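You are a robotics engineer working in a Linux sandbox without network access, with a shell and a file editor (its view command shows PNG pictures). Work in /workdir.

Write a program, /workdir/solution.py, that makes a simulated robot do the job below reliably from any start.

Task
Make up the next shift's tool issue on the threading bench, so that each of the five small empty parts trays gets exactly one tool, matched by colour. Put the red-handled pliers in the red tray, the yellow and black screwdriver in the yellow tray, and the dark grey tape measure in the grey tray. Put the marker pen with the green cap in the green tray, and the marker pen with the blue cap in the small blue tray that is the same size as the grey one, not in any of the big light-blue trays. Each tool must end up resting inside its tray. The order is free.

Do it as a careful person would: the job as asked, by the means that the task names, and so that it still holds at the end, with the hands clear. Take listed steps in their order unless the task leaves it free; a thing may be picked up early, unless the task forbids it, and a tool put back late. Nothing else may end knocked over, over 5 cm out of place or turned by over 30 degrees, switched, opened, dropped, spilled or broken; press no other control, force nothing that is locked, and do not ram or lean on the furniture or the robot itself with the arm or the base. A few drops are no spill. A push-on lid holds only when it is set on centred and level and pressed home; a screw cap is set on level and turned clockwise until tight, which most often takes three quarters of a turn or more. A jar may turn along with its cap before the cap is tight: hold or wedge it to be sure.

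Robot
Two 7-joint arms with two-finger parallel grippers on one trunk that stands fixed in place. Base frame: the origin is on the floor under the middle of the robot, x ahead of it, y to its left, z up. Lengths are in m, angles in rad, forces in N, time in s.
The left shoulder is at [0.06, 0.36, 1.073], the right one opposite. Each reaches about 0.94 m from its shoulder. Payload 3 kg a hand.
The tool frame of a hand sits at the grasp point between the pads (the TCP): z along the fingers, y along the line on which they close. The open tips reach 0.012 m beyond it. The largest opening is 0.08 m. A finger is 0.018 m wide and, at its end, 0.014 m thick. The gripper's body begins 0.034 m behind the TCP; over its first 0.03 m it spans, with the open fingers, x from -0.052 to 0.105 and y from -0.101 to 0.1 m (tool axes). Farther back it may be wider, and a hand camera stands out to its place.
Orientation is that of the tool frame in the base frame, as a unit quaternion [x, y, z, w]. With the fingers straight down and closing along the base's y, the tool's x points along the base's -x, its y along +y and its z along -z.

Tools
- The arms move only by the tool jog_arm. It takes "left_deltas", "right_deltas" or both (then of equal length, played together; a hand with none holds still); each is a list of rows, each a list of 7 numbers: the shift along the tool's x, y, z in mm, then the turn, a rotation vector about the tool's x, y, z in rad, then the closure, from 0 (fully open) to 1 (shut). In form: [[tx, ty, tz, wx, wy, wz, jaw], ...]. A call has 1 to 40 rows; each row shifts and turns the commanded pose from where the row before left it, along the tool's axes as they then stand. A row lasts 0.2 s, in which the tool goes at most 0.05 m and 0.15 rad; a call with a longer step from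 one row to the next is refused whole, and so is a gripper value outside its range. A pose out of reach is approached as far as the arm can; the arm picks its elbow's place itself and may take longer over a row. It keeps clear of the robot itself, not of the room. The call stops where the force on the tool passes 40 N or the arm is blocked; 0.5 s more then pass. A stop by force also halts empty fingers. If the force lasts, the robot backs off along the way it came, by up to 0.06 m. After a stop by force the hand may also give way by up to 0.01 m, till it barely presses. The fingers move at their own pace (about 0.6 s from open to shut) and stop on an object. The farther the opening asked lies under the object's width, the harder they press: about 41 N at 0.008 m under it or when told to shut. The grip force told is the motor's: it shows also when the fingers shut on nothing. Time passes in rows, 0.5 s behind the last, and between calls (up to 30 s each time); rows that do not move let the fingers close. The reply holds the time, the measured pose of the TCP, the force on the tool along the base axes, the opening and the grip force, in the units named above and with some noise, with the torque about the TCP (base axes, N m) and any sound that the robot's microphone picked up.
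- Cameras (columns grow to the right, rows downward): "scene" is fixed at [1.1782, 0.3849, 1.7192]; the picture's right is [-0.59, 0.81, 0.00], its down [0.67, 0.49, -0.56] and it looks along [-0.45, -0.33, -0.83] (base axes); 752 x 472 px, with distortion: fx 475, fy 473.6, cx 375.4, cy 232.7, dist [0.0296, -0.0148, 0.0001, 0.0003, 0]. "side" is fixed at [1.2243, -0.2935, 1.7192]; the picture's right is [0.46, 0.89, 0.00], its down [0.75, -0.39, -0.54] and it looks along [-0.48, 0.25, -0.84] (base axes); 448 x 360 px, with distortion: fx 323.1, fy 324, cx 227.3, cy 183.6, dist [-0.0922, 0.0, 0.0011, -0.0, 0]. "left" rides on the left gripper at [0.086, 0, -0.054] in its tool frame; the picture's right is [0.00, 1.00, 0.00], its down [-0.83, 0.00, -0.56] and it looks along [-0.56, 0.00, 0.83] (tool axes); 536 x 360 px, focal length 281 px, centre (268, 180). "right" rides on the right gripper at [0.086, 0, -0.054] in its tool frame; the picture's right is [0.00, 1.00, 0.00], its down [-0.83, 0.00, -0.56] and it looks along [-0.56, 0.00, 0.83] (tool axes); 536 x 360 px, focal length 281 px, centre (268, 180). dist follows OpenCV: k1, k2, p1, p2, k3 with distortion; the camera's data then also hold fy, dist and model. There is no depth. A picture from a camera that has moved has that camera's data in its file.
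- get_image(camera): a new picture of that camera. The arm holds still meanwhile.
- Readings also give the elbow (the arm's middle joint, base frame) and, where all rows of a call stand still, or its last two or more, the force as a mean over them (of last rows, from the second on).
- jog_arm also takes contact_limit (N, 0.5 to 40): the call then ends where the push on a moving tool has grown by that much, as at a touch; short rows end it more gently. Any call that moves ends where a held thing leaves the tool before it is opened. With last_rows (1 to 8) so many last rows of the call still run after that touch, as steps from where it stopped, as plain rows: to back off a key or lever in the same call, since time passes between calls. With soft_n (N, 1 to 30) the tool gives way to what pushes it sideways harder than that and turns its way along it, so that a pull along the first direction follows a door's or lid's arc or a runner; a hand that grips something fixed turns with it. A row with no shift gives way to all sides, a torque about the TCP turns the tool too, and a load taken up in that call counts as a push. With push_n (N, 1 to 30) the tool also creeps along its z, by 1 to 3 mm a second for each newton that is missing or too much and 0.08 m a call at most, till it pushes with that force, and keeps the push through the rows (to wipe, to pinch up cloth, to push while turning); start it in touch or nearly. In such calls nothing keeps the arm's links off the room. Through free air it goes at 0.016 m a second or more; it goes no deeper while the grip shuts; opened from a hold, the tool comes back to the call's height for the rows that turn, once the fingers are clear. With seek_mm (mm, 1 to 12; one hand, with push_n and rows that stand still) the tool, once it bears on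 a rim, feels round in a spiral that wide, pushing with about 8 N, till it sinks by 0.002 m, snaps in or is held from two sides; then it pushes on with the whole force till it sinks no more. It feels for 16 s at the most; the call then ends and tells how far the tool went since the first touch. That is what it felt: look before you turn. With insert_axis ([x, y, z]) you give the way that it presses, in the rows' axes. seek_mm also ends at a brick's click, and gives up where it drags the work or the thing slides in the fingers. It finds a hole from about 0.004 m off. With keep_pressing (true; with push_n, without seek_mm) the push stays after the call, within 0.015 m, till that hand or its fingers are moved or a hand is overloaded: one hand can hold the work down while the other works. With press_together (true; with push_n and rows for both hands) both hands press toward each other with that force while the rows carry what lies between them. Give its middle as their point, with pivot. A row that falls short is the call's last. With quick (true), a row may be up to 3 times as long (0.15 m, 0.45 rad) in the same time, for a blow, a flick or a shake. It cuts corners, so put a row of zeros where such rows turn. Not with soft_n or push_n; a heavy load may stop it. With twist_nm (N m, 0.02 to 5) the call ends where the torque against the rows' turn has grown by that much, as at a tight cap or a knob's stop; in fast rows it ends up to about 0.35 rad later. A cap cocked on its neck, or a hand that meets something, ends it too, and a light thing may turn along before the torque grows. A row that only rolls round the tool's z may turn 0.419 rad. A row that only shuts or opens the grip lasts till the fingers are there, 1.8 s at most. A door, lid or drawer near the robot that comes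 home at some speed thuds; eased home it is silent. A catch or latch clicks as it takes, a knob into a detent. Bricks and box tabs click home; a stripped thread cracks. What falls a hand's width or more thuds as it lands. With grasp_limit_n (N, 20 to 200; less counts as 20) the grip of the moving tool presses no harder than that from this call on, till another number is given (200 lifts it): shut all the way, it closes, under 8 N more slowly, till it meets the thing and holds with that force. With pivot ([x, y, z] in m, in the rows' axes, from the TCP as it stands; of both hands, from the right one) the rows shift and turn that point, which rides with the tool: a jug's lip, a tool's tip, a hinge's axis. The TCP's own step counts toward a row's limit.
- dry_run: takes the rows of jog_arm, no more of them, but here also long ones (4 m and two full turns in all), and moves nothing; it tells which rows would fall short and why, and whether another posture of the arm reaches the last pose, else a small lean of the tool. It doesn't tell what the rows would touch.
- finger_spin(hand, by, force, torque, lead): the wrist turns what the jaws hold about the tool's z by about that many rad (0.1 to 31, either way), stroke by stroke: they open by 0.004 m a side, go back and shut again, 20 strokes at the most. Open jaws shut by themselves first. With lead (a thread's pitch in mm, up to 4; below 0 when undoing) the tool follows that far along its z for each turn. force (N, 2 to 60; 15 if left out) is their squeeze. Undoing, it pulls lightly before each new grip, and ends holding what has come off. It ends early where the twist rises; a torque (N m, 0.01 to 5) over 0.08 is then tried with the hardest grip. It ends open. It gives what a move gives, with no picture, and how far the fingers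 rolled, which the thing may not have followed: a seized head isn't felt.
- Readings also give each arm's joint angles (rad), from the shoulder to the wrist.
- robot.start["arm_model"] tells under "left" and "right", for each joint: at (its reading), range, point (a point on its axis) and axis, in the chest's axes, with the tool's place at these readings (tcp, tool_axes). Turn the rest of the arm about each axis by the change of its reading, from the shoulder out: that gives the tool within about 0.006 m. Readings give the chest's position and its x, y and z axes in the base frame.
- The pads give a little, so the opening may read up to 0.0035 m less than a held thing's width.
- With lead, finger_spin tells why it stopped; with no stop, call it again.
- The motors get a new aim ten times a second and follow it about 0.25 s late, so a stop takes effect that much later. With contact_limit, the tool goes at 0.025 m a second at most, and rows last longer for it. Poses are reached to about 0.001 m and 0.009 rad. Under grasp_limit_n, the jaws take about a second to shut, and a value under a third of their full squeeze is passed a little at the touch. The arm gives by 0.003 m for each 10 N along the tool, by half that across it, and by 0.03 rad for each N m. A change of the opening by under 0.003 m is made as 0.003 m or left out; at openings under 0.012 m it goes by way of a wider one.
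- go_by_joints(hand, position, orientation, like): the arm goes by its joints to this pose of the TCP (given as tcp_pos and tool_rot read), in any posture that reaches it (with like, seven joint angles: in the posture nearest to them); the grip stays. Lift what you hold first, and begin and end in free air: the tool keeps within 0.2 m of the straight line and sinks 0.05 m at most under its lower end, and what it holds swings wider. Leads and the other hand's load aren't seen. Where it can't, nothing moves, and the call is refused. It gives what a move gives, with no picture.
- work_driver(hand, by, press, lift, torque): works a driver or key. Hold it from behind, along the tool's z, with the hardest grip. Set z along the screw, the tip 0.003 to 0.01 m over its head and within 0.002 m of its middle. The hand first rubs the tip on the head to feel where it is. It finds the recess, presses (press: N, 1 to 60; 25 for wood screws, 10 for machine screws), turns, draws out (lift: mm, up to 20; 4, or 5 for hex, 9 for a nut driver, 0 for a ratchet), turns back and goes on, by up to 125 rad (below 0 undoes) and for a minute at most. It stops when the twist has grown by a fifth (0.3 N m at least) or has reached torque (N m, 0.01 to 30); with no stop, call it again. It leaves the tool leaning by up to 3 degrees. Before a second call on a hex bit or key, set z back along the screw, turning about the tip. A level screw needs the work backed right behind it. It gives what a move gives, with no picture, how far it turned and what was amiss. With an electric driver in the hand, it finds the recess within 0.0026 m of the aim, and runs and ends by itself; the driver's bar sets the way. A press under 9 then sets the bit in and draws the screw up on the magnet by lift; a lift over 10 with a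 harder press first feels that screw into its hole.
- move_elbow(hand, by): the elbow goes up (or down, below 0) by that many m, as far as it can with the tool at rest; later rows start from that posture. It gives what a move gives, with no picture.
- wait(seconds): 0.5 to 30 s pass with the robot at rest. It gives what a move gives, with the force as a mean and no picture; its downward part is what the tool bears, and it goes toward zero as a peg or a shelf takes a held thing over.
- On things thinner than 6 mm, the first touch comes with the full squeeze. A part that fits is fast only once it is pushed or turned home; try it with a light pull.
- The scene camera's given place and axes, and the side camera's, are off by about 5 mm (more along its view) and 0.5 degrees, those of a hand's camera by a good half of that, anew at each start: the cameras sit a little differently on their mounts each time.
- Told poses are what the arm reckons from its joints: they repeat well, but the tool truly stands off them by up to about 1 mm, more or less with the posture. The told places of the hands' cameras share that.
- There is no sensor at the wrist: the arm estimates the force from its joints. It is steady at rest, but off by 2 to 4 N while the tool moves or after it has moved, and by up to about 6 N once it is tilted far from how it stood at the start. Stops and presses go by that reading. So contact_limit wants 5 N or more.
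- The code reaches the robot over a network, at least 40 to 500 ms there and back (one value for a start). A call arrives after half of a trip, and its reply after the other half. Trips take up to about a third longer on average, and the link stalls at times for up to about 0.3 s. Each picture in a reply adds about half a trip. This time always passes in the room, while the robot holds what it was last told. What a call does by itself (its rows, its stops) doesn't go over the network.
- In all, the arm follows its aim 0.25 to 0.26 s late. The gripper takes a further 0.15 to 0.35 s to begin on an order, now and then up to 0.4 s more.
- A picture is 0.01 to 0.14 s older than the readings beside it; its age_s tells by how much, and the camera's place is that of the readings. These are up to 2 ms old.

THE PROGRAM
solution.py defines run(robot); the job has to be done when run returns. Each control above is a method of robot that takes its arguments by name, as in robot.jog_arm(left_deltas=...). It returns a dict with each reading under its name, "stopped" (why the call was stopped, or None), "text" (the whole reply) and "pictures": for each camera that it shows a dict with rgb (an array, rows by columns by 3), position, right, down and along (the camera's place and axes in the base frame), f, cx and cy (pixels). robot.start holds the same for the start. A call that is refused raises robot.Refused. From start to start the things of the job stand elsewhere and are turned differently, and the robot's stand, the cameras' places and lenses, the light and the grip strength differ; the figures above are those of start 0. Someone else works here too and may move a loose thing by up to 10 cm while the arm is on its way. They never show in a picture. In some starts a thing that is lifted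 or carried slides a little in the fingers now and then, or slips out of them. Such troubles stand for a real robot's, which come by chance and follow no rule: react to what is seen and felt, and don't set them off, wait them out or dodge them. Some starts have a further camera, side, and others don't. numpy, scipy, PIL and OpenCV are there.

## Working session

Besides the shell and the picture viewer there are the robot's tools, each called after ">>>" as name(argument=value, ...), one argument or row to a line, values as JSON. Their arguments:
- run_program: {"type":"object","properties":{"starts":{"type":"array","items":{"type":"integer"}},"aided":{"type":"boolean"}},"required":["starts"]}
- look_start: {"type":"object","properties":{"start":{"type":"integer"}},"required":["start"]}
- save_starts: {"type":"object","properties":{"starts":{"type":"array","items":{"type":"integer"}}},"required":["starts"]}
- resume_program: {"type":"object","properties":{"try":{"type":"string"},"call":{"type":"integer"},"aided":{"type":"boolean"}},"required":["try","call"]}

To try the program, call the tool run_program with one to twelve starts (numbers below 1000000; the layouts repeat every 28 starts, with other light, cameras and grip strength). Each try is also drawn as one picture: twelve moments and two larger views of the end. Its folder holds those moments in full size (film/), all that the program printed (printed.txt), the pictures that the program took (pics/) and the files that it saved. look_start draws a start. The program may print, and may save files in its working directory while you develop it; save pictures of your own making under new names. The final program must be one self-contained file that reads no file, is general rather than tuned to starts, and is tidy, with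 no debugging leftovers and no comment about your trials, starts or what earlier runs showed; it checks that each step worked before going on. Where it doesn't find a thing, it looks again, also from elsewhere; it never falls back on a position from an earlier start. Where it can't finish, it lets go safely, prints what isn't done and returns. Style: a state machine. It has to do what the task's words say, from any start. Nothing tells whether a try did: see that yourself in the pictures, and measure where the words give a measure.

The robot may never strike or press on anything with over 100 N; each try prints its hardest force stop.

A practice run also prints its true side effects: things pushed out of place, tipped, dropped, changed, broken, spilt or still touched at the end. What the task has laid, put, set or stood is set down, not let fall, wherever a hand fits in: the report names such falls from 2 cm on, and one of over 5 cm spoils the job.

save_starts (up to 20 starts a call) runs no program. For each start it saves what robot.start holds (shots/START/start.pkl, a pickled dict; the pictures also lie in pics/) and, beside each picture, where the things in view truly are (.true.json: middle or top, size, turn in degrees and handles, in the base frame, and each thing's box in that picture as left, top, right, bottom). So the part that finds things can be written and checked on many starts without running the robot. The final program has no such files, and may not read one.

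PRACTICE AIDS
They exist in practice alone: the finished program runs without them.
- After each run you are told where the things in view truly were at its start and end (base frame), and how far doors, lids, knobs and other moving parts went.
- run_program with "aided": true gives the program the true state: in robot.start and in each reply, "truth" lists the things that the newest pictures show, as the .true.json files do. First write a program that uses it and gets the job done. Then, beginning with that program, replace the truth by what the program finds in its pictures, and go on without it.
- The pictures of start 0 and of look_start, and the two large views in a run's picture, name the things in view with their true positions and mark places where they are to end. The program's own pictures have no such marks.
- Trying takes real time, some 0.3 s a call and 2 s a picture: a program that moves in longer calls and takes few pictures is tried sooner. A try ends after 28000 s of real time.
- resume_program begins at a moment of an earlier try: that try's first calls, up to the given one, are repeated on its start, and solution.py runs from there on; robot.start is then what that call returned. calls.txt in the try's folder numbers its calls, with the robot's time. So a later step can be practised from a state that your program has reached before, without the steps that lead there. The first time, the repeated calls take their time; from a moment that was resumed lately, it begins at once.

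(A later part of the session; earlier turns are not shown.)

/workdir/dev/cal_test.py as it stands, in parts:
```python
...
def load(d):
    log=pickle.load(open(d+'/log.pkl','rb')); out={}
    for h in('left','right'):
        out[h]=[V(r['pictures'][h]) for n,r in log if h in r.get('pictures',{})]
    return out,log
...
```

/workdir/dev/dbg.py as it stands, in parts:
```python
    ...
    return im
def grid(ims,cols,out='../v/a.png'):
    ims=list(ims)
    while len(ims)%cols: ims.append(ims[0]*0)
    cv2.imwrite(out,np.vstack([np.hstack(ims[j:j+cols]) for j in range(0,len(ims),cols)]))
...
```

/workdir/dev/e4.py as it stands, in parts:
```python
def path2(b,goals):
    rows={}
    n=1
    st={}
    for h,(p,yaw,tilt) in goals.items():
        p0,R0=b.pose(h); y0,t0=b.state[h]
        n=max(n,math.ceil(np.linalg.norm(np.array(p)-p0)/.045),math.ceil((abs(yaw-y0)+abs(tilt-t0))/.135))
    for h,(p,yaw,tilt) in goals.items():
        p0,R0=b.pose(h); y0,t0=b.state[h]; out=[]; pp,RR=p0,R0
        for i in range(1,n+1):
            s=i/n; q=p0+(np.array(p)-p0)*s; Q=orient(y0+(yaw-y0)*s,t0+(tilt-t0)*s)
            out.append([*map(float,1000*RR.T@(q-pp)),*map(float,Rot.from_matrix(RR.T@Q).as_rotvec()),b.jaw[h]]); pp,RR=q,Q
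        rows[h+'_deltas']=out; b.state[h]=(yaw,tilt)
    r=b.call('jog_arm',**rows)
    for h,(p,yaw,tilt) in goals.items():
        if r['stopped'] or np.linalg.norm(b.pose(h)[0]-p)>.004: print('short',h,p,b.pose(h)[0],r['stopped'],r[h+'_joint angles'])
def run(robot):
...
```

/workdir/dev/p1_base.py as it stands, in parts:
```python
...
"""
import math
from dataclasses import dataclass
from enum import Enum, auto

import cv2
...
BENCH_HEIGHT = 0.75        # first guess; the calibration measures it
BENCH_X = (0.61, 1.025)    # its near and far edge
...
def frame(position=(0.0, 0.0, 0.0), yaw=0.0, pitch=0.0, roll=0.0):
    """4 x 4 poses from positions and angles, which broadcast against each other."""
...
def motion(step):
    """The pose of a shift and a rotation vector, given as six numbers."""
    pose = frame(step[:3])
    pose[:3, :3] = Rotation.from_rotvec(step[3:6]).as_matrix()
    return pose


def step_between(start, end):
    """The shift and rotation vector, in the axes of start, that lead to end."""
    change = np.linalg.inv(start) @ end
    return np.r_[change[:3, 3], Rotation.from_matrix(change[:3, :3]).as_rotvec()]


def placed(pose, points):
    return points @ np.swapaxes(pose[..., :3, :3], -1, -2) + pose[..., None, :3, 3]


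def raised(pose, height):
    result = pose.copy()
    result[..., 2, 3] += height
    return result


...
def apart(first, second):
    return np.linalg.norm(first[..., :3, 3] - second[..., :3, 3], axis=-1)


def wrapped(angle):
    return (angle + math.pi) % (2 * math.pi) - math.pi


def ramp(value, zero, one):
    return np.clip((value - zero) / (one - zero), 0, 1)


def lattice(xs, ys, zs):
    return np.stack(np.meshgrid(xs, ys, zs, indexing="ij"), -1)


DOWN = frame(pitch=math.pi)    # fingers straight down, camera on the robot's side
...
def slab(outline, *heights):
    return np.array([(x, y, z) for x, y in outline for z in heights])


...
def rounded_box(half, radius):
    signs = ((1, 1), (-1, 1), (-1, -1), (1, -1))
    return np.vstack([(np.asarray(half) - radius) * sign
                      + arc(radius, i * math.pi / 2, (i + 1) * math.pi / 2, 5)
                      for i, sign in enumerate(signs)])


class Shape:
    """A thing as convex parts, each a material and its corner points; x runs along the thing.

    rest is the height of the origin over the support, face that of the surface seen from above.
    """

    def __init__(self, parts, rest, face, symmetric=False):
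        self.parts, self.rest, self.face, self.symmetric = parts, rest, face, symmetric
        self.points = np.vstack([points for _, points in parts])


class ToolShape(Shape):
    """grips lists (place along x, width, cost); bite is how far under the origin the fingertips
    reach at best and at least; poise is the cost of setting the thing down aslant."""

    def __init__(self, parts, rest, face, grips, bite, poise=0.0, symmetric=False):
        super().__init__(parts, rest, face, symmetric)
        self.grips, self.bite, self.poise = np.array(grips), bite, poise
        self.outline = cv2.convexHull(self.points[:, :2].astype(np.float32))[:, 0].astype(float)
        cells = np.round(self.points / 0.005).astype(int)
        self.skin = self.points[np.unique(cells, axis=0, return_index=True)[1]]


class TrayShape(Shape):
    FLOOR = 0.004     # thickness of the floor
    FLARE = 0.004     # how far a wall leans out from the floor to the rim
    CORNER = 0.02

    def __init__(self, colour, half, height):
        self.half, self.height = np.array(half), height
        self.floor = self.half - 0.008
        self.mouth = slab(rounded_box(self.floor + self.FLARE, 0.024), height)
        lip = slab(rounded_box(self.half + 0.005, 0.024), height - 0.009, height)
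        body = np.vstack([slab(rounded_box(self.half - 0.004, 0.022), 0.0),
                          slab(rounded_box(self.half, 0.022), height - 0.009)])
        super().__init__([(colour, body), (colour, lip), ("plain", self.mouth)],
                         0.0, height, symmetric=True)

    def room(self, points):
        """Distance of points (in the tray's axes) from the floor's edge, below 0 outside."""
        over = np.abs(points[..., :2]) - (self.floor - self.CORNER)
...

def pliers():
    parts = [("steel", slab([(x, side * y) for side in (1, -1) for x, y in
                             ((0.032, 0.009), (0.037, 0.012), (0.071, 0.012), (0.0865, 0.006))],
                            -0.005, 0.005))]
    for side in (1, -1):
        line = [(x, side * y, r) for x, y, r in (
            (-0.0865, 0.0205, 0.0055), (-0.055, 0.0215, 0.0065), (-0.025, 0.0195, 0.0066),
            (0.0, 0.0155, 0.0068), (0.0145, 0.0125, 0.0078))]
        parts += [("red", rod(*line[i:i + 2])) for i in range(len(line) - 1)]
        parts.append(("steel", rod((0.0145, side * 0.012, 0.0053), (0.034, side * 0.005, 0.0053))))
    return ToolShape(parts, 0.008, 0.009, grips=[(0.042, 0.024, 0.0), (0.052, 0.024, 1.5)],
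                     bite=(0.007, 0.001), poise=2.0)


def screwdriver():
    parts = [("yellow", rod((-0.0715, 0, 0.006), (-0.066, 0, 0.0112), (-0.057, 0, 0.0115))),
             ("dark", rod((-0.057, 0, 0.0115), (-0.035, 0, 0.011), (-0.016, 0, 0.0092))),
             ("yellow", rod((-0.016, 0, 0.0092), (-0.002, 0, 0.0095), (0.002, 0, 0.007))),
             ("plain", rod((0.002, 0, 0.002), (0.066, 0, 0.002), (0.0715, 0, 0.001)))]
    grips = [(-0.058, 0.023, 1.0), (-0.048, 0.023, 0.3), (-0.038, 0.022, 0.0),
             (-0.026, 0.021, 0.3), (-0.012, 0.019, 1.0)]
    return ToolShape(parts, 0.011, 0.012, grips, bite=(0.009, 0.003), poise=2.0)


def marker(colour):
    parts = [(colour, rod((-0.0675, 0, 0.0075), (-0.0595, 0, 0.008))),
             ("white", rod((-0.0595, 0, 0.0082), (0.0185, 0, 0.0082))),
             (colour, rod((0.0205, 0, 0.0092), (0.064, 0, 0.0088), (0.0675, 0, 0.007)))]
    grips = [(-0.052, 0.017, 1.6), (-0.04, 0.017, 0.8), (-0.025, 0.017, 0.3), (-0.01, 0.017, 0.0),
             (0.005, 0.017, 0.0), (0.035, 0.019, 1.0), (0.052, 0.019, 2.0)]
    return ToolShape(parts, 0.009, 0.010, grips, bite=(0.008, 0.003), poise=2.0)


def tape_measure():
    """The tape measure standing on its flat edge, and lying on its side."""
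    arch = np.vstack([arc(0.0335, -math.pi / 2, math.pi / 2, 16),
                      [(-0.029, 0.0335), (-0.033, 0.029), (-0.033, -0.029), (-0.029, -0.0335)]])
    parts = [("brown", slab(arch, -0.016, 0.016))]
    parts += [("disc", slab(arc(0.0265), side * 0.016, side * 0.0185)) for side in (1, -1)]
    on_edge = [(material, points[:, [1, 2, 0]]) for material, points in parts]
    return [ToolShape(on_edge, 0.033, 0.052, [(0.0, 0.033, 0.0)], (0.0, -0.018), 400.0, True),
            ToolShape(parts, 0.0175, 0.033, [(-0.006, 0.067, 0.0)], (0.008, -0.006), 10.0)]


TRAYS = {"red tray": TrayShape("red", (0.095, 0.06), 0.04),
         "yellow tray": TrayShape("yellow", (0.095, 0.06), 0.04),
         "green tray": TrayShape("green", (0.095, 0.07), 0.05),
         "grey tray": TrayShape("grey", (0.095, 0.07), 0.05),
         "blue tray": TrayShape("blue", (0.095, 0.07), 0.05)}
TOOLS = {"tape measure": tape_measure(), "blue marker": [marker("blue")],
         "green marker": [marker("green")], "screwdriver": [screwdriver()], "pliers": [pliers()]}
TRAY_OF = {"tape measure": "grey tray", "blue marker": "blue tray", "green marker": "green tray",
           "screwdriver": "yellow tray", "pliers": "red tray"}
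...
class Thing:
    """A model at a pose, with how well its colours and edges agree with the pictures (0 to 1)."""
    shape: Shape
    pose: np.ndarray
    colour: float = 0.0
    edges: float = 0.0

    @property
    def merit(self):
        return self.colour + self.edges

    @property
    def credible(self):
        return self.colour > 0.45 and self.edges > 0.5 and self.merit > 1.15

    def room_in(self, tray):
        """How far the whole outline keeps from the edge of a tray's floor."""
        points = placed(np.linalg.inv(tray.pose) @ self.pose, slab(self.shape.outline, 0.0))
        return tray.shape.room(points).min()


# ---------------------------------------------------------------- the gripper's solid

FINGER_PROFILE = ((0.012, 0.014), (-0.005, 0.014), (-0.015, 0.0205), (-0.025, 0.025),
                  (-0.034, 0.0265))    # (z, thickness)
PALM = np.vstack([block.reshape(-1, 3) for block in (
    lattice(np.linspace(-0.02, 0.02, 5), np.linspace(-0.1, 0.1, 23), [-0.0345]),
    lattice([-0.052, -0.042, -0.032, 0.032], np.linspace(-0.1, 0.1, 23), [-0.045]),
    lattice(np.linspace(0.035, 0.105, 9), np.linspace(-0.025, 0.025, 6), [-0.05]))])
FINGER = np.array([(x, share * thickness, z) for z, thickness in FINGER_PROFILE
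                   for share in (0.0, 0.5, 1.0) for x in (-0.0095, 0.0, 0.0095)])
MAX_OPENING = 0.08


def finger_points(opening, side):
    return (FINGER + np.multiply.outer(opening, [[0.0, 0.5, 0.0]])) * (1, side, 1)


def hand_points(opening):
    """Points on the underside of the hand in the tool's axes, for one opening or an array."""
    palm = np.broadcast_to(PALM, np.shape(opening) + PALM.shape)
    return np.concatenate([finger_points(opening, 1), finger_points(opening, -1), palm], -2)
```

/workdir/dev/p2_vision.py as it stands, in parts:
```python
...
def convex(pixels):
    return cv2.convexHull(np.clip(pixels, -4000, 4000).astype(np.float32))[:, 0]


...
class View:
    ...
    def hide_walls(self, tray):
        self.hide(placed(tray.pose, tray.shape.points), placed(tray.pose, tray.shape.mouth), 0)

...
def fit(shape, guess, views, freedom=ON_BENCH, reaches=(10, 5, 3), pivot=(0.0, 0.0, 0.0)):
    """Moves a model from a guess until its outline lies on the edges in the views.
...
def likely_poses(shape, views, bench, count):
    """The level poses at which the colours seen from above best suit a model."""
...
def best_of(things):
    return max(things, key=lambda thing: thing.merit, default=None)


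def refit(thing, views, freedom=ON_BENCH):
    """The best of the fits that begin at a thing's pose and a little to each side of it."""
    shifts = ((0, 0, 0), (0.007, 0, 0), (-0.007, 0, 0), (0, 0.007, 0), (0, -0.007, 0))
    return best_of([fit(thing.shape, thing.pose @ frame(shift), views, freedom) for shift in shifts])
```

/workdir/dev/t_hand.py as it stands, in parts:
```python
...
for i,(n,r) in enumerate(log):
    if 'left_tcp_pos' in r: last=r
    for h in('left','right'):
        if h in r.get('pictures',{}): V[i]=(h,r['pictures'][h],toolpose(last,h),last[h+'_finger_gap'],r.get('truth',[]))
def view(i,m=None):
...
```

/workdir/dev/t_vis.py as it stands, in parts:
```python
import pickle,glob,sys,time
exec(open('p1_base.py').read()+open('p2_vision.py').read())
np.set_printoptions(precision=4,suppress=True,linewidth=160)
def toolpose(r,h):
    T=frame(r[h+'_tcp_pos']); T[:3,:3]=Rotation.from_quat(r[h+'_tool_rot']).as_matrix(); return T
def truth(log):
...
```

View /workdir/v/a.png

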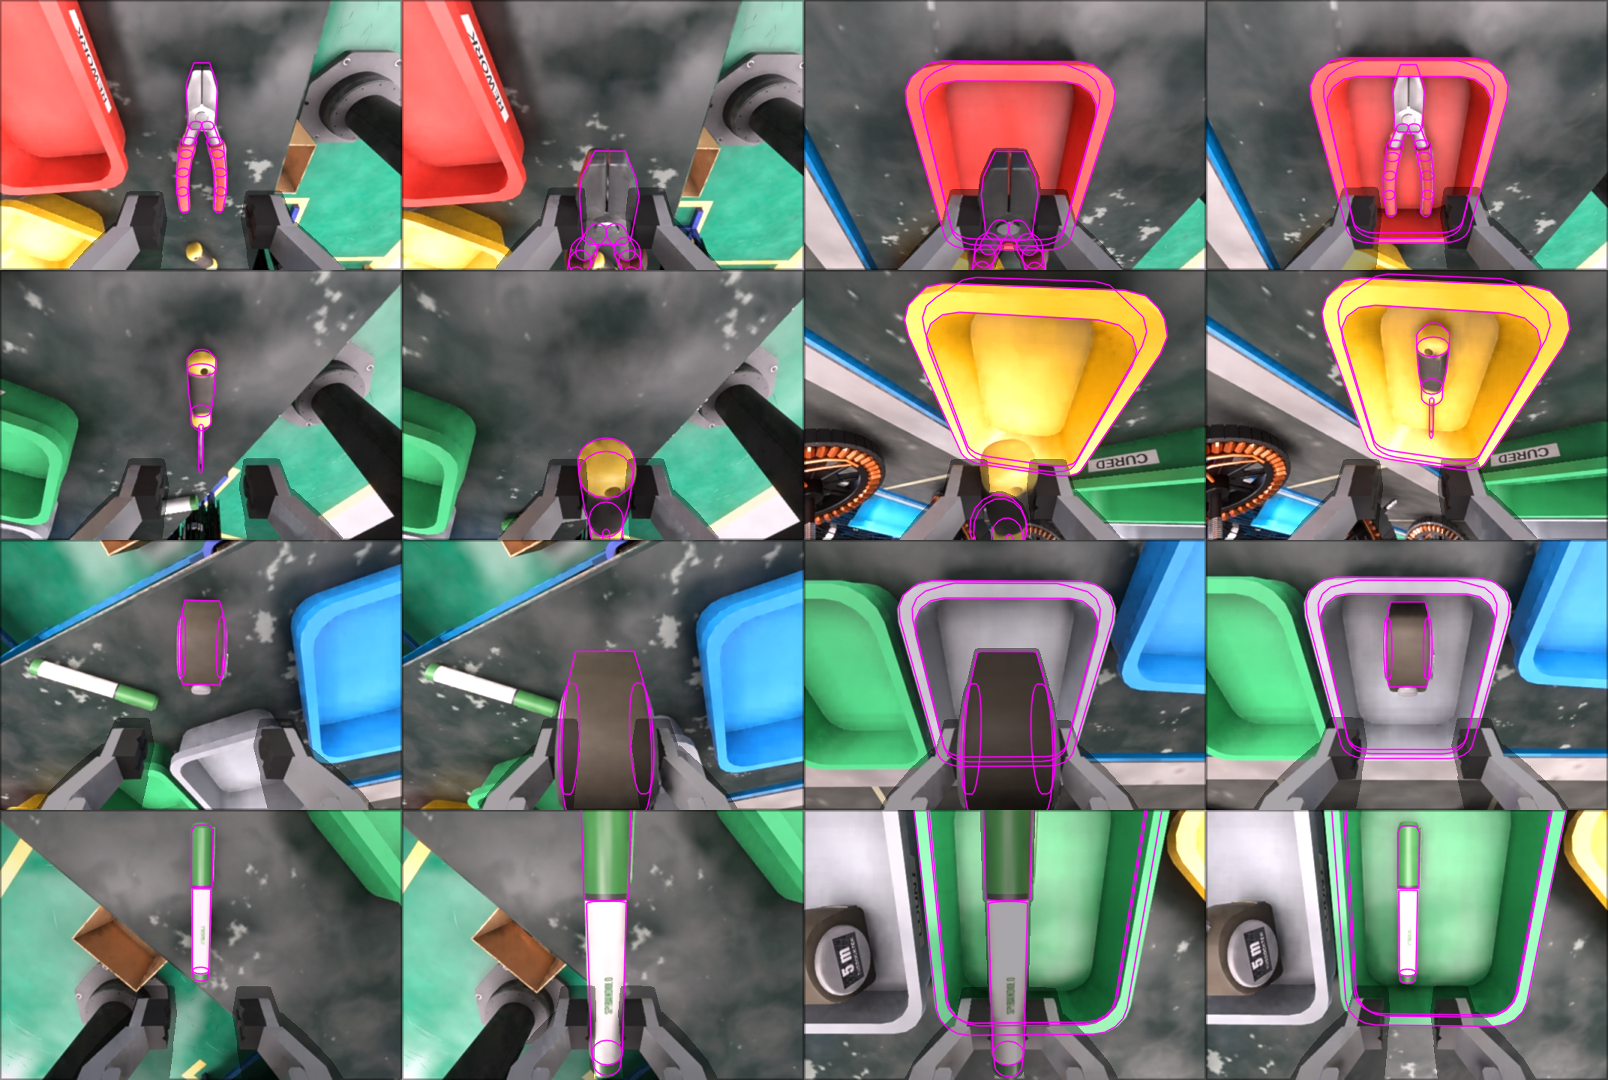

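```bash
cd /workdir/dev; python - <<'E'
s=open('p1_base.py').read()
s=s.replace('''import math
from dataclasses import dataclass
from enum import Enum, auto
''','''import copy
import itertools
import math
from collections import Counter
from dataclasses import dataclass, replace
from enum import Enum, auto
''')
s=s.replace('''def lattice(xs''','''def corner_distance(first, second):
    """Signed distance from a corner, given the signed distances from its two faces."""
    return (np.hypot(np.maximum(first, 0), np.maximum(second, 0))
            + np.minimum(np.maximum(first, second), 0))


def lattice(xs''')
a=s.index('class Shape:'); b=s.index('def pliers()')
s=s[:a]+'''class Shape:
    """A thing as convex parts, each a material and its corner points; x runs along the thing.

    rest is the height of the origin over the support, face that of the surface seen from above.
    """

    def __init__(self, parts, rest, face, symmetric):
        self.parts, self.rest, self.face, self.symmetric = parts, rest, face, symmetric
        self.points = np.vstack([points for _, points in parts])
        self.half = np.abs(self.points[:, :2]).max(0)
        self.top = self.points[:, 2].max()

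    def beside(self, points):
        """Level distance of points, given in the thing's axes, from its footprint."""
        return corner_distance(np.abs(points[..., 0]) - self.half[0],
                               np.abs(points[..., 1]) - self.half[1])

    def distance(self, points):
        return corner_distance(self.beside(points), points[..., 2] - self.top)


class ToolShape(Shape):
    """grips lists (place along x, width, cost); bite is how far under the origin the fingertips
    reach at best and at least; poise is the cost of setting the thing down aslant; a thing that
    rolls is the same from all sides of its x axis."""

    def __init__(self, parts, rest, face, grips, bite, poise, rolls=False, symmetric=False):
        super().__init__(parts, rest, face, symmetric)
        self.grips, self.bite, self.poise, self.rolls = np.array(grips), bite, poise, rolls
        corners = cv2.convexHull(self.points[:, :2].astype(np.float32))
        corners = cv2.approxPolyDP(corners, 0.0005, True)[:, 0].astype(float)
        self.outline = slab(np.vstack([
            np.linspace(start, end, math.ceil(np.linalg.norm(end - start) / 0.02), endpoint=False)
            for start, end in zip(corners, np.roll(corners, -1, 0))]), 0.0)


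class TrayShape(Shape):
    FLOOR = 0.004     # thickness of the floor
    FLARE = 0.004     # how far a wall leans out from the floor to the rim
    CORNER = 0.02

    def __init__(self, colour, half, height):
        half = np.array(half)
        self.floor = half - 0.008
        self.mouth = slab(rounded_box(self.floor + self.FLARE, 0.024), height)
        lip = slab(rounded_box(half + 0.005, 0.024), height - 0.009, height)
        body = np.vstack([slab(rounded_box(half - 0.004, 0.022), 0.0),
                          slab(rounded_box(half, 0.022), height - 0.009)])
        super().__init__([(colour, body), (colour, lip), ("plain", self.mouth)], 0.0, height, True)
        self.half = half + 0.002

    def room(self, points):
        """Distance of points, given in the tray's axes, from the floor's edge; below 0 outside."""
        return self.CORNER - corner_distance(np.abs(points[..., 0]) - self.floor[0] + self.CORNER,
                                             np.abs(points[..., 1]) - self.floor[1] + self.CORNER)

    def distance(self, points):
        """Distance of points from the walls."""
        inside = self.room(points) + self.FLARE * ramp(points[..., 2], 0, self.top)
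        return corner_distance(np.maximum(inside, self.beside(points)), points[..., 2] - self.top)


'''+s[b:]
s=s.replace('''    return ToolShape(parts, 0.008, 0.009, grips=[(0.042, 0.024, 0.0), (0.052, 0.024, 1.5)],
                     bite=(0.007, 0.001), poise=2.0)''','''    grips = [(0.042, 0.024, 0.0), (0.052, 0.024, 1.5)]
    return ToolShape(parts, 0.008, 0.009, grips, bite=(0.0055, 0.001), poise=6.0)''')
s=s.replace('''(-0.012, 0.019, 1.0)]
    return ToolShape(parts, 0.011, 0.012, grips, bite=(0.009, 0.003), poise=2.0)''','''(-0.012, 0.019, 1.0), (0.016, 0.004, 8.0)]
    return ToolShape(parts, 0.011, 0.012, grips, bite=(0.008, 0.003), poise=4.0, rolls=True)''')
s=s.replace("grips, bite=(0.008, 0.003), poise=2.0)","grips, bite=(0.0065, 0.003), poise=4.0, rolls=True)")
s=s.replace('''    return [ToolShape(on_edge, 0.033, 0.052, [(0.0, 0.033, 0.0)], (0.0, -0.018), 400.0, True),
            ToolShape(parts, 0.0175, 0.033, [(-0.006, 0.067, 0.0)], (0.008, -0.006), 10.0)]''','''    return [ToolShape(on_edge, 0.033, 0.052, [(0.0, 0.033, 0.0)], bite=(0.002, -0.018),
                      poise=400.0, symmetric=True),
            ToolShape(parts, 0.0175, 0.033, [(-0.008, 0.067, 0.0)], bite=(0.008, -0.006),
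                      poise=20.0)]''')
a=s.index('    @property\n    def credible'); 
s=s[:a]+'''    @property
    def credible(self):
        return self.colour > 0.35 and self.edges > 0.55 and self.merit > 1.3

    def local(self, points):
        return (points - self.pose[:3, 3]) @ self.pose[:3, :3]

    def outline(self):
        return placed(self.pose, self.shape.outline)


# ---------------------------------------------------------------- the gripper's solid

MAX_OPENING = 0.08
TIP = 0.012        # how far the fingertips reach beyond the TCP
FINGER = np.array([(x, y, z) for x in (-0.0095, 0.0, 0.0095) for y, z in (
    (0.0, TIP), (0.007, TIP), (0.014, TIP), (0.014, -0.005), (0.0205, -0.015), (0.025, -0.025),
    (0.0265, -0.034), (0.0, -0.005), (0.0, -0.034))])
PALM = np.vstack([block.reshape(-1, 3) for block in (
    lattice([-0.02, 0.02], np.linspace(-0.1, 0.1, 23), [-0.0345]),
    lattice([-0.052], np.linspace(-0.1, 0.1, 21), [-0.045]),
    lattice(np.linspace(0.035, 0.105, 8), [-0.025, 0.0, 0.025], [-0.05]))])


def finger_points(opening, side):
    return (FINGER + np.multiply.outer(opening, [[0.0, 0.5, 0.0]])) * (1, side, 1)


def hand_points(opening):
    """Points on the underside of the hand in the tool's axes, for one opening or an array."""
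    palm = np.broadcast_to(PALM, np.shape(opening) + PALM.shape)
    return np.concatenate([finger_points(opening, 1), finger_points(opening, -1), palm], -2)


'''
open('p1_base.py','w').write(s)
E
cat > p3_plan.py <<'E'


# ---------------------------------------------------------------- what is known of the bench

class Bench:
    """The bench's height and ends, and the trays and tools last seen on it, by name."""
    TRAVEL = 0.09      # the lowest point of a travelling hand keeps this far over the bench
    FENCE = 0.12       # height of what stands beyond the bench's ends

    def __init__(self):
        self.height, self.ends = BENCH_HEIGHT, (-0.55, 0.55)
        self.trays, self.tools = {}, {}

    def things(self, but=None):
        return [thing for name, thing in {**self.trays, **self.tools}.items() if name != but]

    def support(self, position):
        """The height of the surface under a place: the bench or the floor of a tray."""
        in_tray = any(tray.shape.room(tray.local(position)) > 0 for tray in self.trays.values())
        return self.height + TrayShape.FLOOR * in_tray

    def clearance(self, points, but=None):
        """Distance of points from all that stands on the bench and beyond its ends."""
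        short_of_end = np.minimum(points[..., 1] - self.ends[0], self.ends[1] - points[..., 1])
        distance = corner_distance(short_of_end + 0.03, points[..., 2] - self.height - self.FENCE)
        for thing in self.things(but):
            local = thing.local(points)
            near = (np.abs(local[..., 0]) < thing.shape.half[0] + 0.025) & (
                np.abs(local[..., 1]) < thing.shape.half[1] + 0.025)
            distance[near] = np.minimum(distance[near], thing.shape.distance(local[near]))
        return distance

    def travelling(self, pose, points):
        """The pose, raised or lowered until the points that ride with it are at travel height."""
        return raised(pose, self.height + self.TRAVEL - placed(pose, points)[:, 2].min())

    def is_done(self, name):
        tool, tray = self.tools.get(name), self.trays.get(TRAY_OF[name])
        return bool(tool and tray and tray.shape.room(tray.local(tool.outline())).min() > -0.008)

    def find_tray(self, name, views):
        shape = TRAYS[name]
        tray = best_of([fit(shape, pose, views)
                        for pose in likely_poses(shape, views, self.height, 3)])
        tray = tray and refit(tray, views)
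        return tray if tray and tray.credible else None

    def without_walls(self, views):
        masked = [copy.copy(view) for view in views]
        for view, tray in itertools.product(masked, self.trays.values()):
            view.hide_walls(tray)
        return masked

    def read(self, views):
        """Finds the trays and tools anew; tells whether all are there."""
        self.trays = {name: tray for name in TRAYS if (tray := self.find_tray(name, views))}
        views, found = self.without_walls(views), []
        for name, shapes in TOOLS.items():
            for shape in shapes:
                for pose in likely_poses(shape, views, self.height, 4):
                    pose[2, 3] = self.support(pose[:3, 3]) + shape.rest
                    found.append((name, fit(shape, pose, views)))
        self.tools = {}
        for name, tool in sorted(found, key=lambda entry: -entry[1].merit):
            taken = any((other.shape.beside(other.local(tool.outline())) < 0.004).mean() > 0.6
                        for other in self.tools.values())
            if name not in self.tools and not taken and (tool := refit(tool, views)).credible:
                self.tools[name] = tool
        return len(self.things()) == len(TRAYS) + len(TOOLS)


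# ---------------------------------------------------------------- an arm

class Arm:
    """An arm's newest readings, its camera's calibration, and what it can reach."""
    SHOULDER = np.array([0.06, 0.36, 0.0])     # of the left arm, from the chest
    HAND, WRIST_OFFSET, SPAN = 0.207, 0.088, 0.715
    TWIST_MIDDLE, TWIST_RANGE = -0.785, 2.6

    def __init__(self, name, side, readings):
        self.name, self.side = name, side
        self.shoulder = np.array(readings["chest position"]) + self.SHOULDER * (1, side, 1)
        self.mount, self.gains = np.zeros(6), None
        self.opening = MAX_OPENING
        self.update(readings)

    def update(self, readings):
        self.pose = frame(readings[self.name + "_tcp_pos"])
        self.pose[:3, :3] = Rotation.from_quat(readings[self.name + "_tool_rot"]).as_matrix()
        self.gap = readings[self.name + "_finger_gap"]
        self.joints = readings[self.name + "_joint angles"]

    def hub(self, poses):
        """From the shoulder to where the last two joints meet the tool's axis."""
        return poses[..., :3, 3] - self.HAND * poses[..., :3, 2] - self.shoulder

    def yaw(self, poses):
        """The hand's turn about its axis as the wrist makes it, and the middle of its range."""
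        hub, upright = self.hub(poses), poses @ DOWN
        middle = np.arctan2(hub[..., 1], hub[..., 0]) + self.side * self.TWIST_MIDDLE
        yaw = np.arctan2(upright[..., 1, 0] - upright[..., 0, 1],
                         upright[..., 0, 0] + upright[..., 1, 1])
        return middle + wrapped(yaw - middle), middle

    def spare(self, poses):
        """How much reach (m) and wrist twist (rad) are left at these poses."""
        hub = self.hub(poses)
        depth = (hub * poses[..., :3, 2]).sum(-1)
        span = np.hypot(depth, np.sqrt((hub ** 2).sum(-1) - depth ** 2) - self.WRIST_OFFSET)
        return self.SPAN - span, self.TWIST_RANGE - np.abs(np.subtract(*self.yaw(poses)))

    def stance(self, pose):
        """Position, lean (a rotation vector) and yaw: the terms in which paths run straight."""
        yaw = self.yaw(pose)[0]
        lean = Rotation.from_matrix((pose @ DOWN @ frame(yaw=-yaw))[:3, :3]).as_rotvec()
        return np.r_[pose[:3, 3], lean, yaw]

    def station(self, x, y, z, yaw, lean):
        """A pose to look from, given for the right arm with y outward; lean points it ahead."""
        return frame((x, self.side * y, z), pitch=-lean) @ frame(yaw=-self.side * yaw) @ DOWN

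    def rows(self, targets, pace, turn):
        """Rows of jog_arm that lead through these poses, at most pace (m) and turn (rad) each."""
        poses = [self.pose]
        for target in targets:
            start, end = self.stance(poses[-1]), self.stance(target)
            count = math.ceil(max(apart(poses[-1], target) / pace, 1,
                                  np.linalg.norm(end[3:] - start[3:]) / turn))
            poses += [motion(stance) @ frame(yaw=stance[6]) @ DOWN
                      for stance in np.linspace(start, end, count + 1)[1:]]
        return [self.row(step_between(*pair)) for pair in zip(poses, poses[1:])]

    def row(self, step=np.zeros(6)):
        return np.r_[1000 * step[:3], step[3:], 1 - self.opening / MAX_OPENING].tolist()


# ---------------------------------------------------------------- planning

IMPOSSIBLE = 100.0      # a plan that costs this much breaks a limit
RELEASE_PLAY = 0.008    # how much wider than the tool the fingers open to let go
LOOK_BACK = frame((0.0, 0.0, -0.12))    # from a grasp to the pose from which it is checked


def strain(spare, scale, weight):
    """The cost of having only so much to spare before a limit."""
    return np.where(spare > 0, weight * np.exp(-np.abs(spare) / scale),
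                    IMPOSSIBLE + weight - 20 * spare / scale)


def cheapest(cost, bounds, guess=None):
    """Minimises a cost within bounds by evolution; cost takes one array for each variable."""
    random = np.random.default_rng(0)
    low, high = np.transpose(bounds)
    crowd = random.uniform(low, high, (400, len(low)))
    if guess is not None:
        crowd[0] = guess
    costs = cost(*crowd.T)
    for spread in np.geomspace(0.3, 0.02, 22):
        best = np.argsort(costs)[:20]
        first, second, third = crowd[random.choice(best, (3, 120))]
        noise = random.normal(0, spread, first.shape) * (random.random(first.shape) < 0.25)
        children = np.clip(first + 0.6 * (second - third) + noise * (high - low), low, high)
        crowd, costs = np.vstack([crowd[best], children]), np.r_[costs[best], cost(*children.T)]
    return crowd[costs.argmin()], costs.min()


@dataclass
class Grip:
    """hold is the hand's pose in the tool's axes once it is held, grasp the same on the bench."""
    hold: np.ndarray
    grasp: np.ndarray
    width: float
    opening: float


class Errand:
    """One tool's way to its tray, or to a free spot on the bench, in the hand of one arm."""

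    def __init__(self, bench, name, arm, spot=None):
        self.bench, self.name, self.arm, self.spot = bench, name, arm, spot
        self.tool = bench.tools[name]
        self.grip = self.set_down = None
        self.cost = math.inf

    def pose_cost(self, poses, opening, support):
        """What it costs to have the hand at these poses: its reach, lean and clearance."""
        reach, twist = self.arm.spare(poses)
        lean = np.arccos(np.clip(-poses[..., 2, 2], -1, 1))
        points = placed(poses, hand_points(opening))
        return (strain(reach, 0.008, 5) + strain(twist, 0.15, 4) + 3 * lean ** 2
                + strain(0.65 - lean, 0.05, 2)
                + strain(points[..., 2].min(-1) - support - 0.002, 0.001, 1)
                + strain(self.bench.clearance(points, self.name).min(-1) - 0.001, 0.003, 10))

    def grip_from(self, flip, choice, pitch, roll, bite, play):
        """Grips with the costs that are their own."""
        shape = self.tool.shape
        place, width, cost = shape.grips[np.asarray(choice, int)].T
        tip = np.stack([place, 0 * place, 0.009 * np.abs(np.sin(pitch)) - bite], -1)
        hold = frame(tip, pitch=pitch) @ frame((0, 0, TIP), flip) @ DOWN
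        opening = np.minimum(width + 2 * play, MAX_OPENING)
        cost = cost + 4 * ramp(bite, *shape.bite) ** 2 + strain(play - 0.003, 0.003, 4)
        return Grip(hold, frame(roll=roll) @ hold, width, opening), cost + 8 * roll ** 2

    def grip_bounds(self):
        shape = self.tool.shape
        roll = 0.4 * shape.rolls
        return [(0, len(shape.grips) - 0.01), (-0.6, 0.6), (-roll, roll), sorted(shape.bite),
                (0.0035, max(0.014, shape.top * 0.6))]

    def grasp_cost(self, grip):
        poses = self.tool.pose @ grip.grasp
        return (self.pose_cost(poses, grip.opening, self.bench.support(self.tool.pose[:3, 3]))
                + strain(self.arm.spare(poses @ LOOK_BACK)[0], 0.004, 1))

    def site(self):
        """The middle of the surface to set the tool on, and how far from it the tool may lie."""
        if self.spot is not None:
            return frame((0.72, self.spot, self.bench.height)), (0.08, 0.15, math.pi / 2)
        tray = self.bench.trays[TRAY_OF[self.name]]
        turn = 0.9 if self.tool.shape.half[0] > tray.shape.floor[1] else math.pi / 2
        return raised(tray.pose, TrayShape.FLOOR), (*tray.shape.floor - self.tool.shape.half, turn)

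    def room(self, points):
        """How far points keep from where the tool must not lie."""
        if self.spot is None:
            tray = self.bench.trays[TRAY_OF[self.name]]
            return tray.shape.room(tray.local(points)) + 0.002
        gaps = [thing.shape.beside(thing.local(points)) for thing in self.bench.things(self.name)]
        gaps += [points[..., 0] - BENCH_X[0], points[..., 1] - self.bench.ends[0],
                 self.bench.ends[1] - points[..., 1]]
        return 0.3 * (np.min(gaps, axis=0) - 0.01)

    def set_down_from(self, grip, turn, x, y, yaw, pitch, roll, drop):
        """The hand's poses at which to let go, with their costs."""
        shape, site = self.tool.shape, self.site()[0]
        aslant = np.abs([pitch, roll * (not shape.rolls)])
        fall = drop + shape.half @ np.sin(aslant)
        tool = site @ frame(np.stack([x, y, shape.rest + fall], -1), turn + yaw, pitch, roll)
        cost = ((fall / 0.008) ** 2 + shape.poise * (aslant ** 2).sum(0) + strain(0.04 - fall, 0.003, 5)
                + strain(self.room(placed(tool, shape.outline)).min(-1), 0.004, 5))
        hand = tool @ grip.hold
        return hand, cost + self.pose_cost(hand, grip.width + RELEASE_PLAY, site[2, 3])

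    def set_down_bounds(self):
        reaches = [max(reach, 0.004) for reach in self.site()[1]]
        return [(-reach, reach) for reach in (*reaches, 0.5, 0.6)] + [(0.0, 0.035)]

    def plan(self):
        """Chooses the grip and the set-down together."""
        for flip, turn in itertools.product((0.0, math.pi), repeat=2):
            def cost(*values):
                grip, own = self.grip_from(flip, *values[:5])
                return own + self.grasp_cost(grip) + self.set_down_from(grip, turn, *values[5:])[1]

            values, total = cheapest(cost, self.grip_bounds() + self.set_down_bounds())
            if total < self.cost:
                self.grip, self.cost = self.grip_from(flip, *values[:5])[0], total
                self.set_down = self.set_down_from(self.grip, turn, *values[5:])[0]
        return self

    def plan_set_down(self):
        """Chooses the set-down for the tool as it is held; tells whether there is one."""
        choices = []
        for turn in (0.0, math.pi):
            values, total = cheapest(lambda *values: self.set_down_from(self.grip, turn, *values)[1],
                                     self.set_down_bounds())
            pose = self.set_down_from(self.grip, turn, *values)[0]
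            swing = abs(self.arm.yaw(pose)[0] - self.arm.yaw(self.set_down)[0])
            choices.append((total + swing, pose))
        total, pose = min(choices, key=lambda choice: choice[0])
        if total < IMPOSSIBLE:
            self.set_down = pose
        return total < IMPOSSIBLE
E
cat > t_plan.py <<'E'
import pickle,glob,sys,time,json
exec(open('p1_base.py').read()+open('p2_vision.py').read()+open('p3_plan.py').read())
np.set_printoptions(precision=3,suppress=True,linewidth=160)
def layout(i):
    T={}
    for f in glob.glob(f'../shots/{i}/pics/*.true.json'):
        for t in json.load(open(f))['things']: T[(t['name'],round(t['centre'][0],2),round(t['centre'][1],2))]=t
    T=sorted(T.values(),key=lambda t:t['centre'][1]); b=Bench(); b.ends=(-.625,.63)
    tr=[t for t in T if t['name']=='parts tray']
    if len(tr)!=5: return None
    ty=[t['centre'][1] for t in tr if t['centre'][0]==.88 and t['yaw']==0]
    sh=[d for d in (0,-.05,.05) if all(min(abs(y-d-n) for n in(-.31,-.16,0,.16,.32))<.002 for y in ty)][0]
    b.ends=(-.625+sh,.63+sh)
    for (n,s),t in zip(TRAYS.items(),tr): b.trays[n]=Thing(s,frame((*t['centre'][:2],.75),math.radians(t['yaw'])))
    mk=['green marker','blue marker']
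    for t in T:
        n={'pliers':'pliers','cross screwdriver':'screwdriver','tape measure':'tape measure'}.get(t['name']) or (t['name']=='marker pen' and mk.pop(0))
        if n:
            s=TOOLS[n][0]; b.tools[n]=Thing(s,frame((*t['centre'][:2],.75+s.rest),math.radians(t['yaw']))@frame((0,.0075*(n=='pliers'),0)))
    return b
def describe(e):
    g=e.tool.pose@e.grip.grasp; P=e.set_down@np.linalg.inv(e.grip.hold); fall=P[2,3]-.754-e.tool.shape.rest
    cl=lambda p,o:e.bench.clearance(placed(p,hand_points(o)),e.name).min()*1000
    ln=lambda p:math.degrees(math.acos(min(1,-p[2,2])))
    return f"{e.name[:2]} {e.arm.name[0]} {e.cost:.0f} ln{ln(g):.0f}/{ln(e.set_down):.0f} cl{min(25,cl(g,e.grip.opening)):.0f}/{min(25,cl(e.set_down,e.grip.width+.008)):.0f} f{fall*1000:.0f}"
if __name__=='__main__':
  for i in map(int,sys.argv[1:]) if sys.argv[1:] else range(28):
    b=layout(i)
    if not b or len(b.tools)<5: print(i,'incomplete'); continue
    st=pickle.load(open(f'../shots/{i}/start.pkl','rb')); arms=[Arm('left',1,st),Arm('right',-1,st)]
    t=time.time(); out=[]; todo=list(TOOLS); n=0
    while todo:
        es=[]
        for name in todo:
            for a in arms:
                if max(np.linalg.norm((x.pose[:3,3]-a.shoulder)[:2]) for x in(b.tools[name],b.trays[TRAY_OF[name]]))<.98: es.append(Errand(b,name,a).plan()); n+=1
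            if es and min(e.cost for e in es)<30: break
        if not es: out.append('NONE'); break
        e=min(es,key=lambda e:e.cost); out.append(describe(e)); todo.remove(e.name)
        b.tools[e.name]=Thing(e.tool.shape,e.set_down@np.linalg.inv(e.grip.hold))
    print(i,' |'.join(out),f'{(time.time()-t)/n:.1f}s',flush=True)
E
python t_plan.py 0 3 15 24
```

```text
0 ta l 0 ln12/12 cl25/22 f0 |bl l 5 ln13/8 cl9/12 f5 |gr l 3 ln16/11 cl17/12 f7 |sc r 2 ln12/10 cl25/13 f3 |pl r 10 ln26/29 cl6/9 f5 0.5s
3 ta l 0 ln11/11 cl24/22 f0 |bl l 8 ln13/21 cl17/7 f12 |gr r 11 ln17/14 cl6/9 f7 |sc r 19 ln19/14 cl5/14 f2 |pl r 4 ln6/5 cl25/16 f2 0.5s
15 ta l 0 ln11/11 cl24/21 f1 |bl l 4 ln11/13 cl17/9 f9 |gr l 5 ln25/19 cl25/11 f7 |sc r 2 ln10/9 cl13/13 f3 |pl r 15 ln27/27 cl25/8 f22 0.5s
24 ta l 0 ln12/12 cl25/25 f0 |bl l 2 ln5/1 cl19/10 f6 |gr l 7 ln20/19 cl17/9 f9 |sc r 4 ln5/5 cl8/13 f2 |pl r 14 ln19/24 cl25/7 f20 0.5s
```

```bash
cd /workdir/dev; python t_plan.py
```

```text
0 ta l 0 ln12/12 cl25/22 f0 |bl l 5 ln13/8 cl9/12 f5 |gr l 3 ln16/11 cl17/12 f7 |sc r 2 ln12/10 cl25/13 f3 |pl r 10 ln26/29 cl6/9 f5 0.5s
1 ta l 0 ln11/11 cl25/21 f0 |bl l 5 ln16/11 cl9/12 f6 |gr l 6 ln25/19 cl25/11 f9 |sc r 2 ln7/8 cl10/13 f3 |pl r 4 ln8/8 cl25/14 f3 0.5s
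2 ta l 0 ln9/9 cl25/24 f0 |bl l 3 ln13/8 cl25/11 f6 |gr l 4 ln26/19 cl25/10 f8 |sc r 3 ln12/11 cl11/13 f4 |pl r 3 ln4/3 cl25/16 f2 0.5s
3 ta l 0 ln11/11 cl24/22 f0 |bl l 8 ln13/21 cl17/7 f12 |gr r 11 ln17/14 cl6/9 f7 |sc r 19 ln19/14 cl5/14 f2 |pl r 4 ln6/5 cl25/16 f2 0.5s
4 ta l 0 ln11/11 cl25/21 f0 |bl l 3 ln2/0 cl13/10 f5 |gr l 7 ln25/20 cl9/11 f8 |sc r 2 ln11/10 cl13/12 f3 |pl r 4 ln3/5 cl25/15 f3 0.5s
5 ta l 14 ln7/8 cl1/19 f1 |bl l 6 ln14/9 cl8/13 f6 |gr l 5 ln23/19 cl25/11 f8 |sc r 3 ln12/12 cl11/12 f3 |pl r 7 ln29/27 cl9/9 f6 0.5s
6 ta l 1 ln17/18 cl25/18 f0 |bl l 2 ln8/3 cl25/11 f6 |gr r 4 ln16/10 cl9/11 f7 |sc r 3 ln13/14 cl11/13 f2 |pl r 7 ln12/15 cl25/11 f9 0.5s
7 ta l 0 ln9/9 cl25/22 f0 |bl l 6 ln20/15 cl25/8 f10 |gr l 4 ln22/17 cl25/10 f7 |sc r 2 ln14/13 cl25/13 f5 |pl r 4 ln12/12 cl25/12 f2 0.5s
8 ta l 0 ln11/11 cl25/22 f0 |bl l 5 ln17/12 cl10/11 f6 |gr l 6 ln26/20 cl25/10 f8 |sc r 2 ln16/14 cl17/13 f5 |pl r 4 ln6/6 cl15/14 f2 0.5s
9 ta l 1 ln11/11 cl14/22 f0 |bl l 2 ln7/2 cl15/12 f6 |gr l 9 ln27/24 cl9/8 f12 |sc r 1 ln11/11 cl25/12 f4 |pl r 11 ln8/16 cl16/10 f12 0.5s
10 ta l 1 ln21/20 cl25/19 f1 |bl l 3 ln9/5 cl20/12 f6 |gr r 5 ln27/21 cl25/10 f8 |sc r 2 ln9/9 cl25/14 f4 |pl r 4 ln0/1 cl10/16 f2 0.5s
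11 ta l 1 ln14/14 cl24/16 f0 |bl l 4 ln20/15 cl25/12 f9 |gr r 4 ln23/17 cl25/10 f7 |sc r 1 ln2/1 cl12/16 f1 |pl r 4 ln12/12 cl25/13 f3 0.5s
12 ta l 0 ln12/12 cl25/22 f0 |bl l 7 ln18/14 cl8/10 f8 |gr l 5 ln25/19 cl25/10 f7 |sc r 1 ln13/11 cl18/13 f3 |pl r 6 ln10/13 cl8/12 f4 0.5s
13 ta l 0 ln9/9 cl23/24 f0 |bl l 2 ln3/0 cl21/11 f6 |gr l 4 ln19/14 cl22/10 f6 |sc r 3 ln21/20 cl12/13 f4 |pl r 4 ln0/2 cl10/13 f2 0.5s
14 ta l 0 ln12/12 cl25/22 f0 |bl l 3 ln4/0 cl11/11 f4 |gr r 6 ln24/18 cl16/8 f6 |sc r 1 ln12/11 cl25/13 f3 |pl r 4 ln5/3 cl12/16 f2 0.5s
15 ta l 0 ln11/11 cl24/21 f1 |bl l 4 ln11/13 cl17/9 f9 |gr l 5 ln25/19 cl25/11 f7 |sc r 2 ln10/9 cl13/13 f3 |pl r 15 ln27/27 cl25/8 f22 0.5s
16 ta l 0 ln11/11 cl25/24 f0 |bl l 9 ln6/1 cl6/11 f4 |gr r 7 ln22/18 cl25/9 f8 |sc r 1 ln11/10 cl25/12 f3 |pl r 4 ln5/4 cl15/15 f2 0.5s
17 ta l 0 ln9/10 cl25/22 f0 |bl l 6 ln19/17 cl16/8 f10 |gr l 9 ln14/13 cl7/10 f7 |sc r 5 ln27/27 cl25/9 f6 |pl r 5 ln1/3 cl11/15 f3 0.5s
18 ta l 0 ln9/10 cl18/25 f0 |bl l 2 ln4/0 cl25/10 f6 |gr l 10 ln9/11 cl8/8 f10 |sc r 2 ln15/13 cl25/12 f3 |pl r 132 ln10/11 cl-2/11 f4 0.5s
19 ta l 11 ln16/16 cl4/20 f0 |bl l 6 ln6/4 cl8/10 f6 |gr r 6 ln15/15 cl17/8 f8 |sc r 1 ln7/7 cl15/13 f3 |pl r 5 ln19/18 cl25/13 f4 0.5s
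20 ta l 0 ln10/10 cl25/25 f0 |bl l 3 ln10/7 cl25/11 f7 |gr l 4 ln20/17 cl19/11 f9 |sc r 2 ln12/13 cl21/12 f5 |pl r 4 ln6/5 cl15/15 f2 0.5s
21 ta l 0 ln7/7 cl25/25 f0 |bl l 4 ln14/10 cl14/10 f6 |gr r 10 ln17/17 cl5/8 f9 |sc r 2 ln12/10 cl13/15 f2 |pl r 4 ln0/0 cl25/14 f2 0.5s
22 ta l 1 ln14/14 cl20/21 f0 |bl l 5 ln5/10 cl25/9 f10 |gr r 11 ln12/11 cl7/11 f11 |sc r 1 ln2/4 cl13/14 f3 |pl r 4 ln11/12 cl25/14 f3 0.5s
23 ta l 0 ln6/6 cl25/24 f0 |bl l 3 ln6/4 cl20/9 f7 |gr l 5 ln23/17 cl25/11 f9 |sc r 3 ln16/14 cl10/12 f4 |pl r 4 ln8/6 cl15/16 f3 0.5s
24 ta l 0 ln12/12 cl25/25 f0 |bl l 2 ln5/1 cl19/10 f6 |gr l 7 ln20/19 cl17/9 f9 |sc r 4 ln5/5 cl8/13 f2 |pl r 14 ln19/24 cl25/7 f20 0.5s
25 ta l 0 ln12/12 cl18/23 f0 |bl l 2 ln6/3 cl25/10 f5 |gr r 9 ln18/16 cl10/11 f9 |sc r 2 ln11/10 cl25/12 f3 |pl r 12 ln5/18 cl9/7 f14 0.5s
26 ta l 0 ln8/8 cl25/25 f0 |bl l 2 ln1/0 cl25/10 f6 |gr l 12 ln12/11 cl6/9 f7 |sc r 2 ln10/9 cl25/11 f2 |pl r 9 ln12/19 cl25/8 f14 0.5s
27 ta l 0 ln11/11 cl25/24 f0 |bl l 2 ln4/0 cl25/10 f5 |gr r 12 ln17/14 cl6/9 f6 |sc r 3 ln4/6 cl11/12 f4 |pl r 5 ln7/9 cl9/13 f3 0.5s
```

```bash
cd /workdir/dev; cat > t_lay.py <<'E'
from t_plan import *
ims=[]
for i in map(int,sys.argv[1:]):
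    b=layout(i); im=np.full((480,1400,3),40,np.uint8)
    px=lambda p:np.c_[700-p[:,1]*1000,(1.05-p[:,0])*1000]
    for n,t in {**b.trays,**b.tools}.items():
        for m,pts in t.shape.parts:
            cv2.polylines(im,[convex(px(placed(t.pose,pts))).astype(np.int32)],True,{'red':(0,0,255),'green':(0,255,0),'blue':(255,100,0),'yellow':(0,255,255)}.get(m,(200,200,200)),1,cv2.LINE_AA)
    cv2.putText(im,str(i),(10,30),0,1,(255,255,255)); ims.append(im)
cv2.imwrite('../v/a.png',np.vstack(ims))
E
python t_lay.py 18 5
```

```text
(no output)
```

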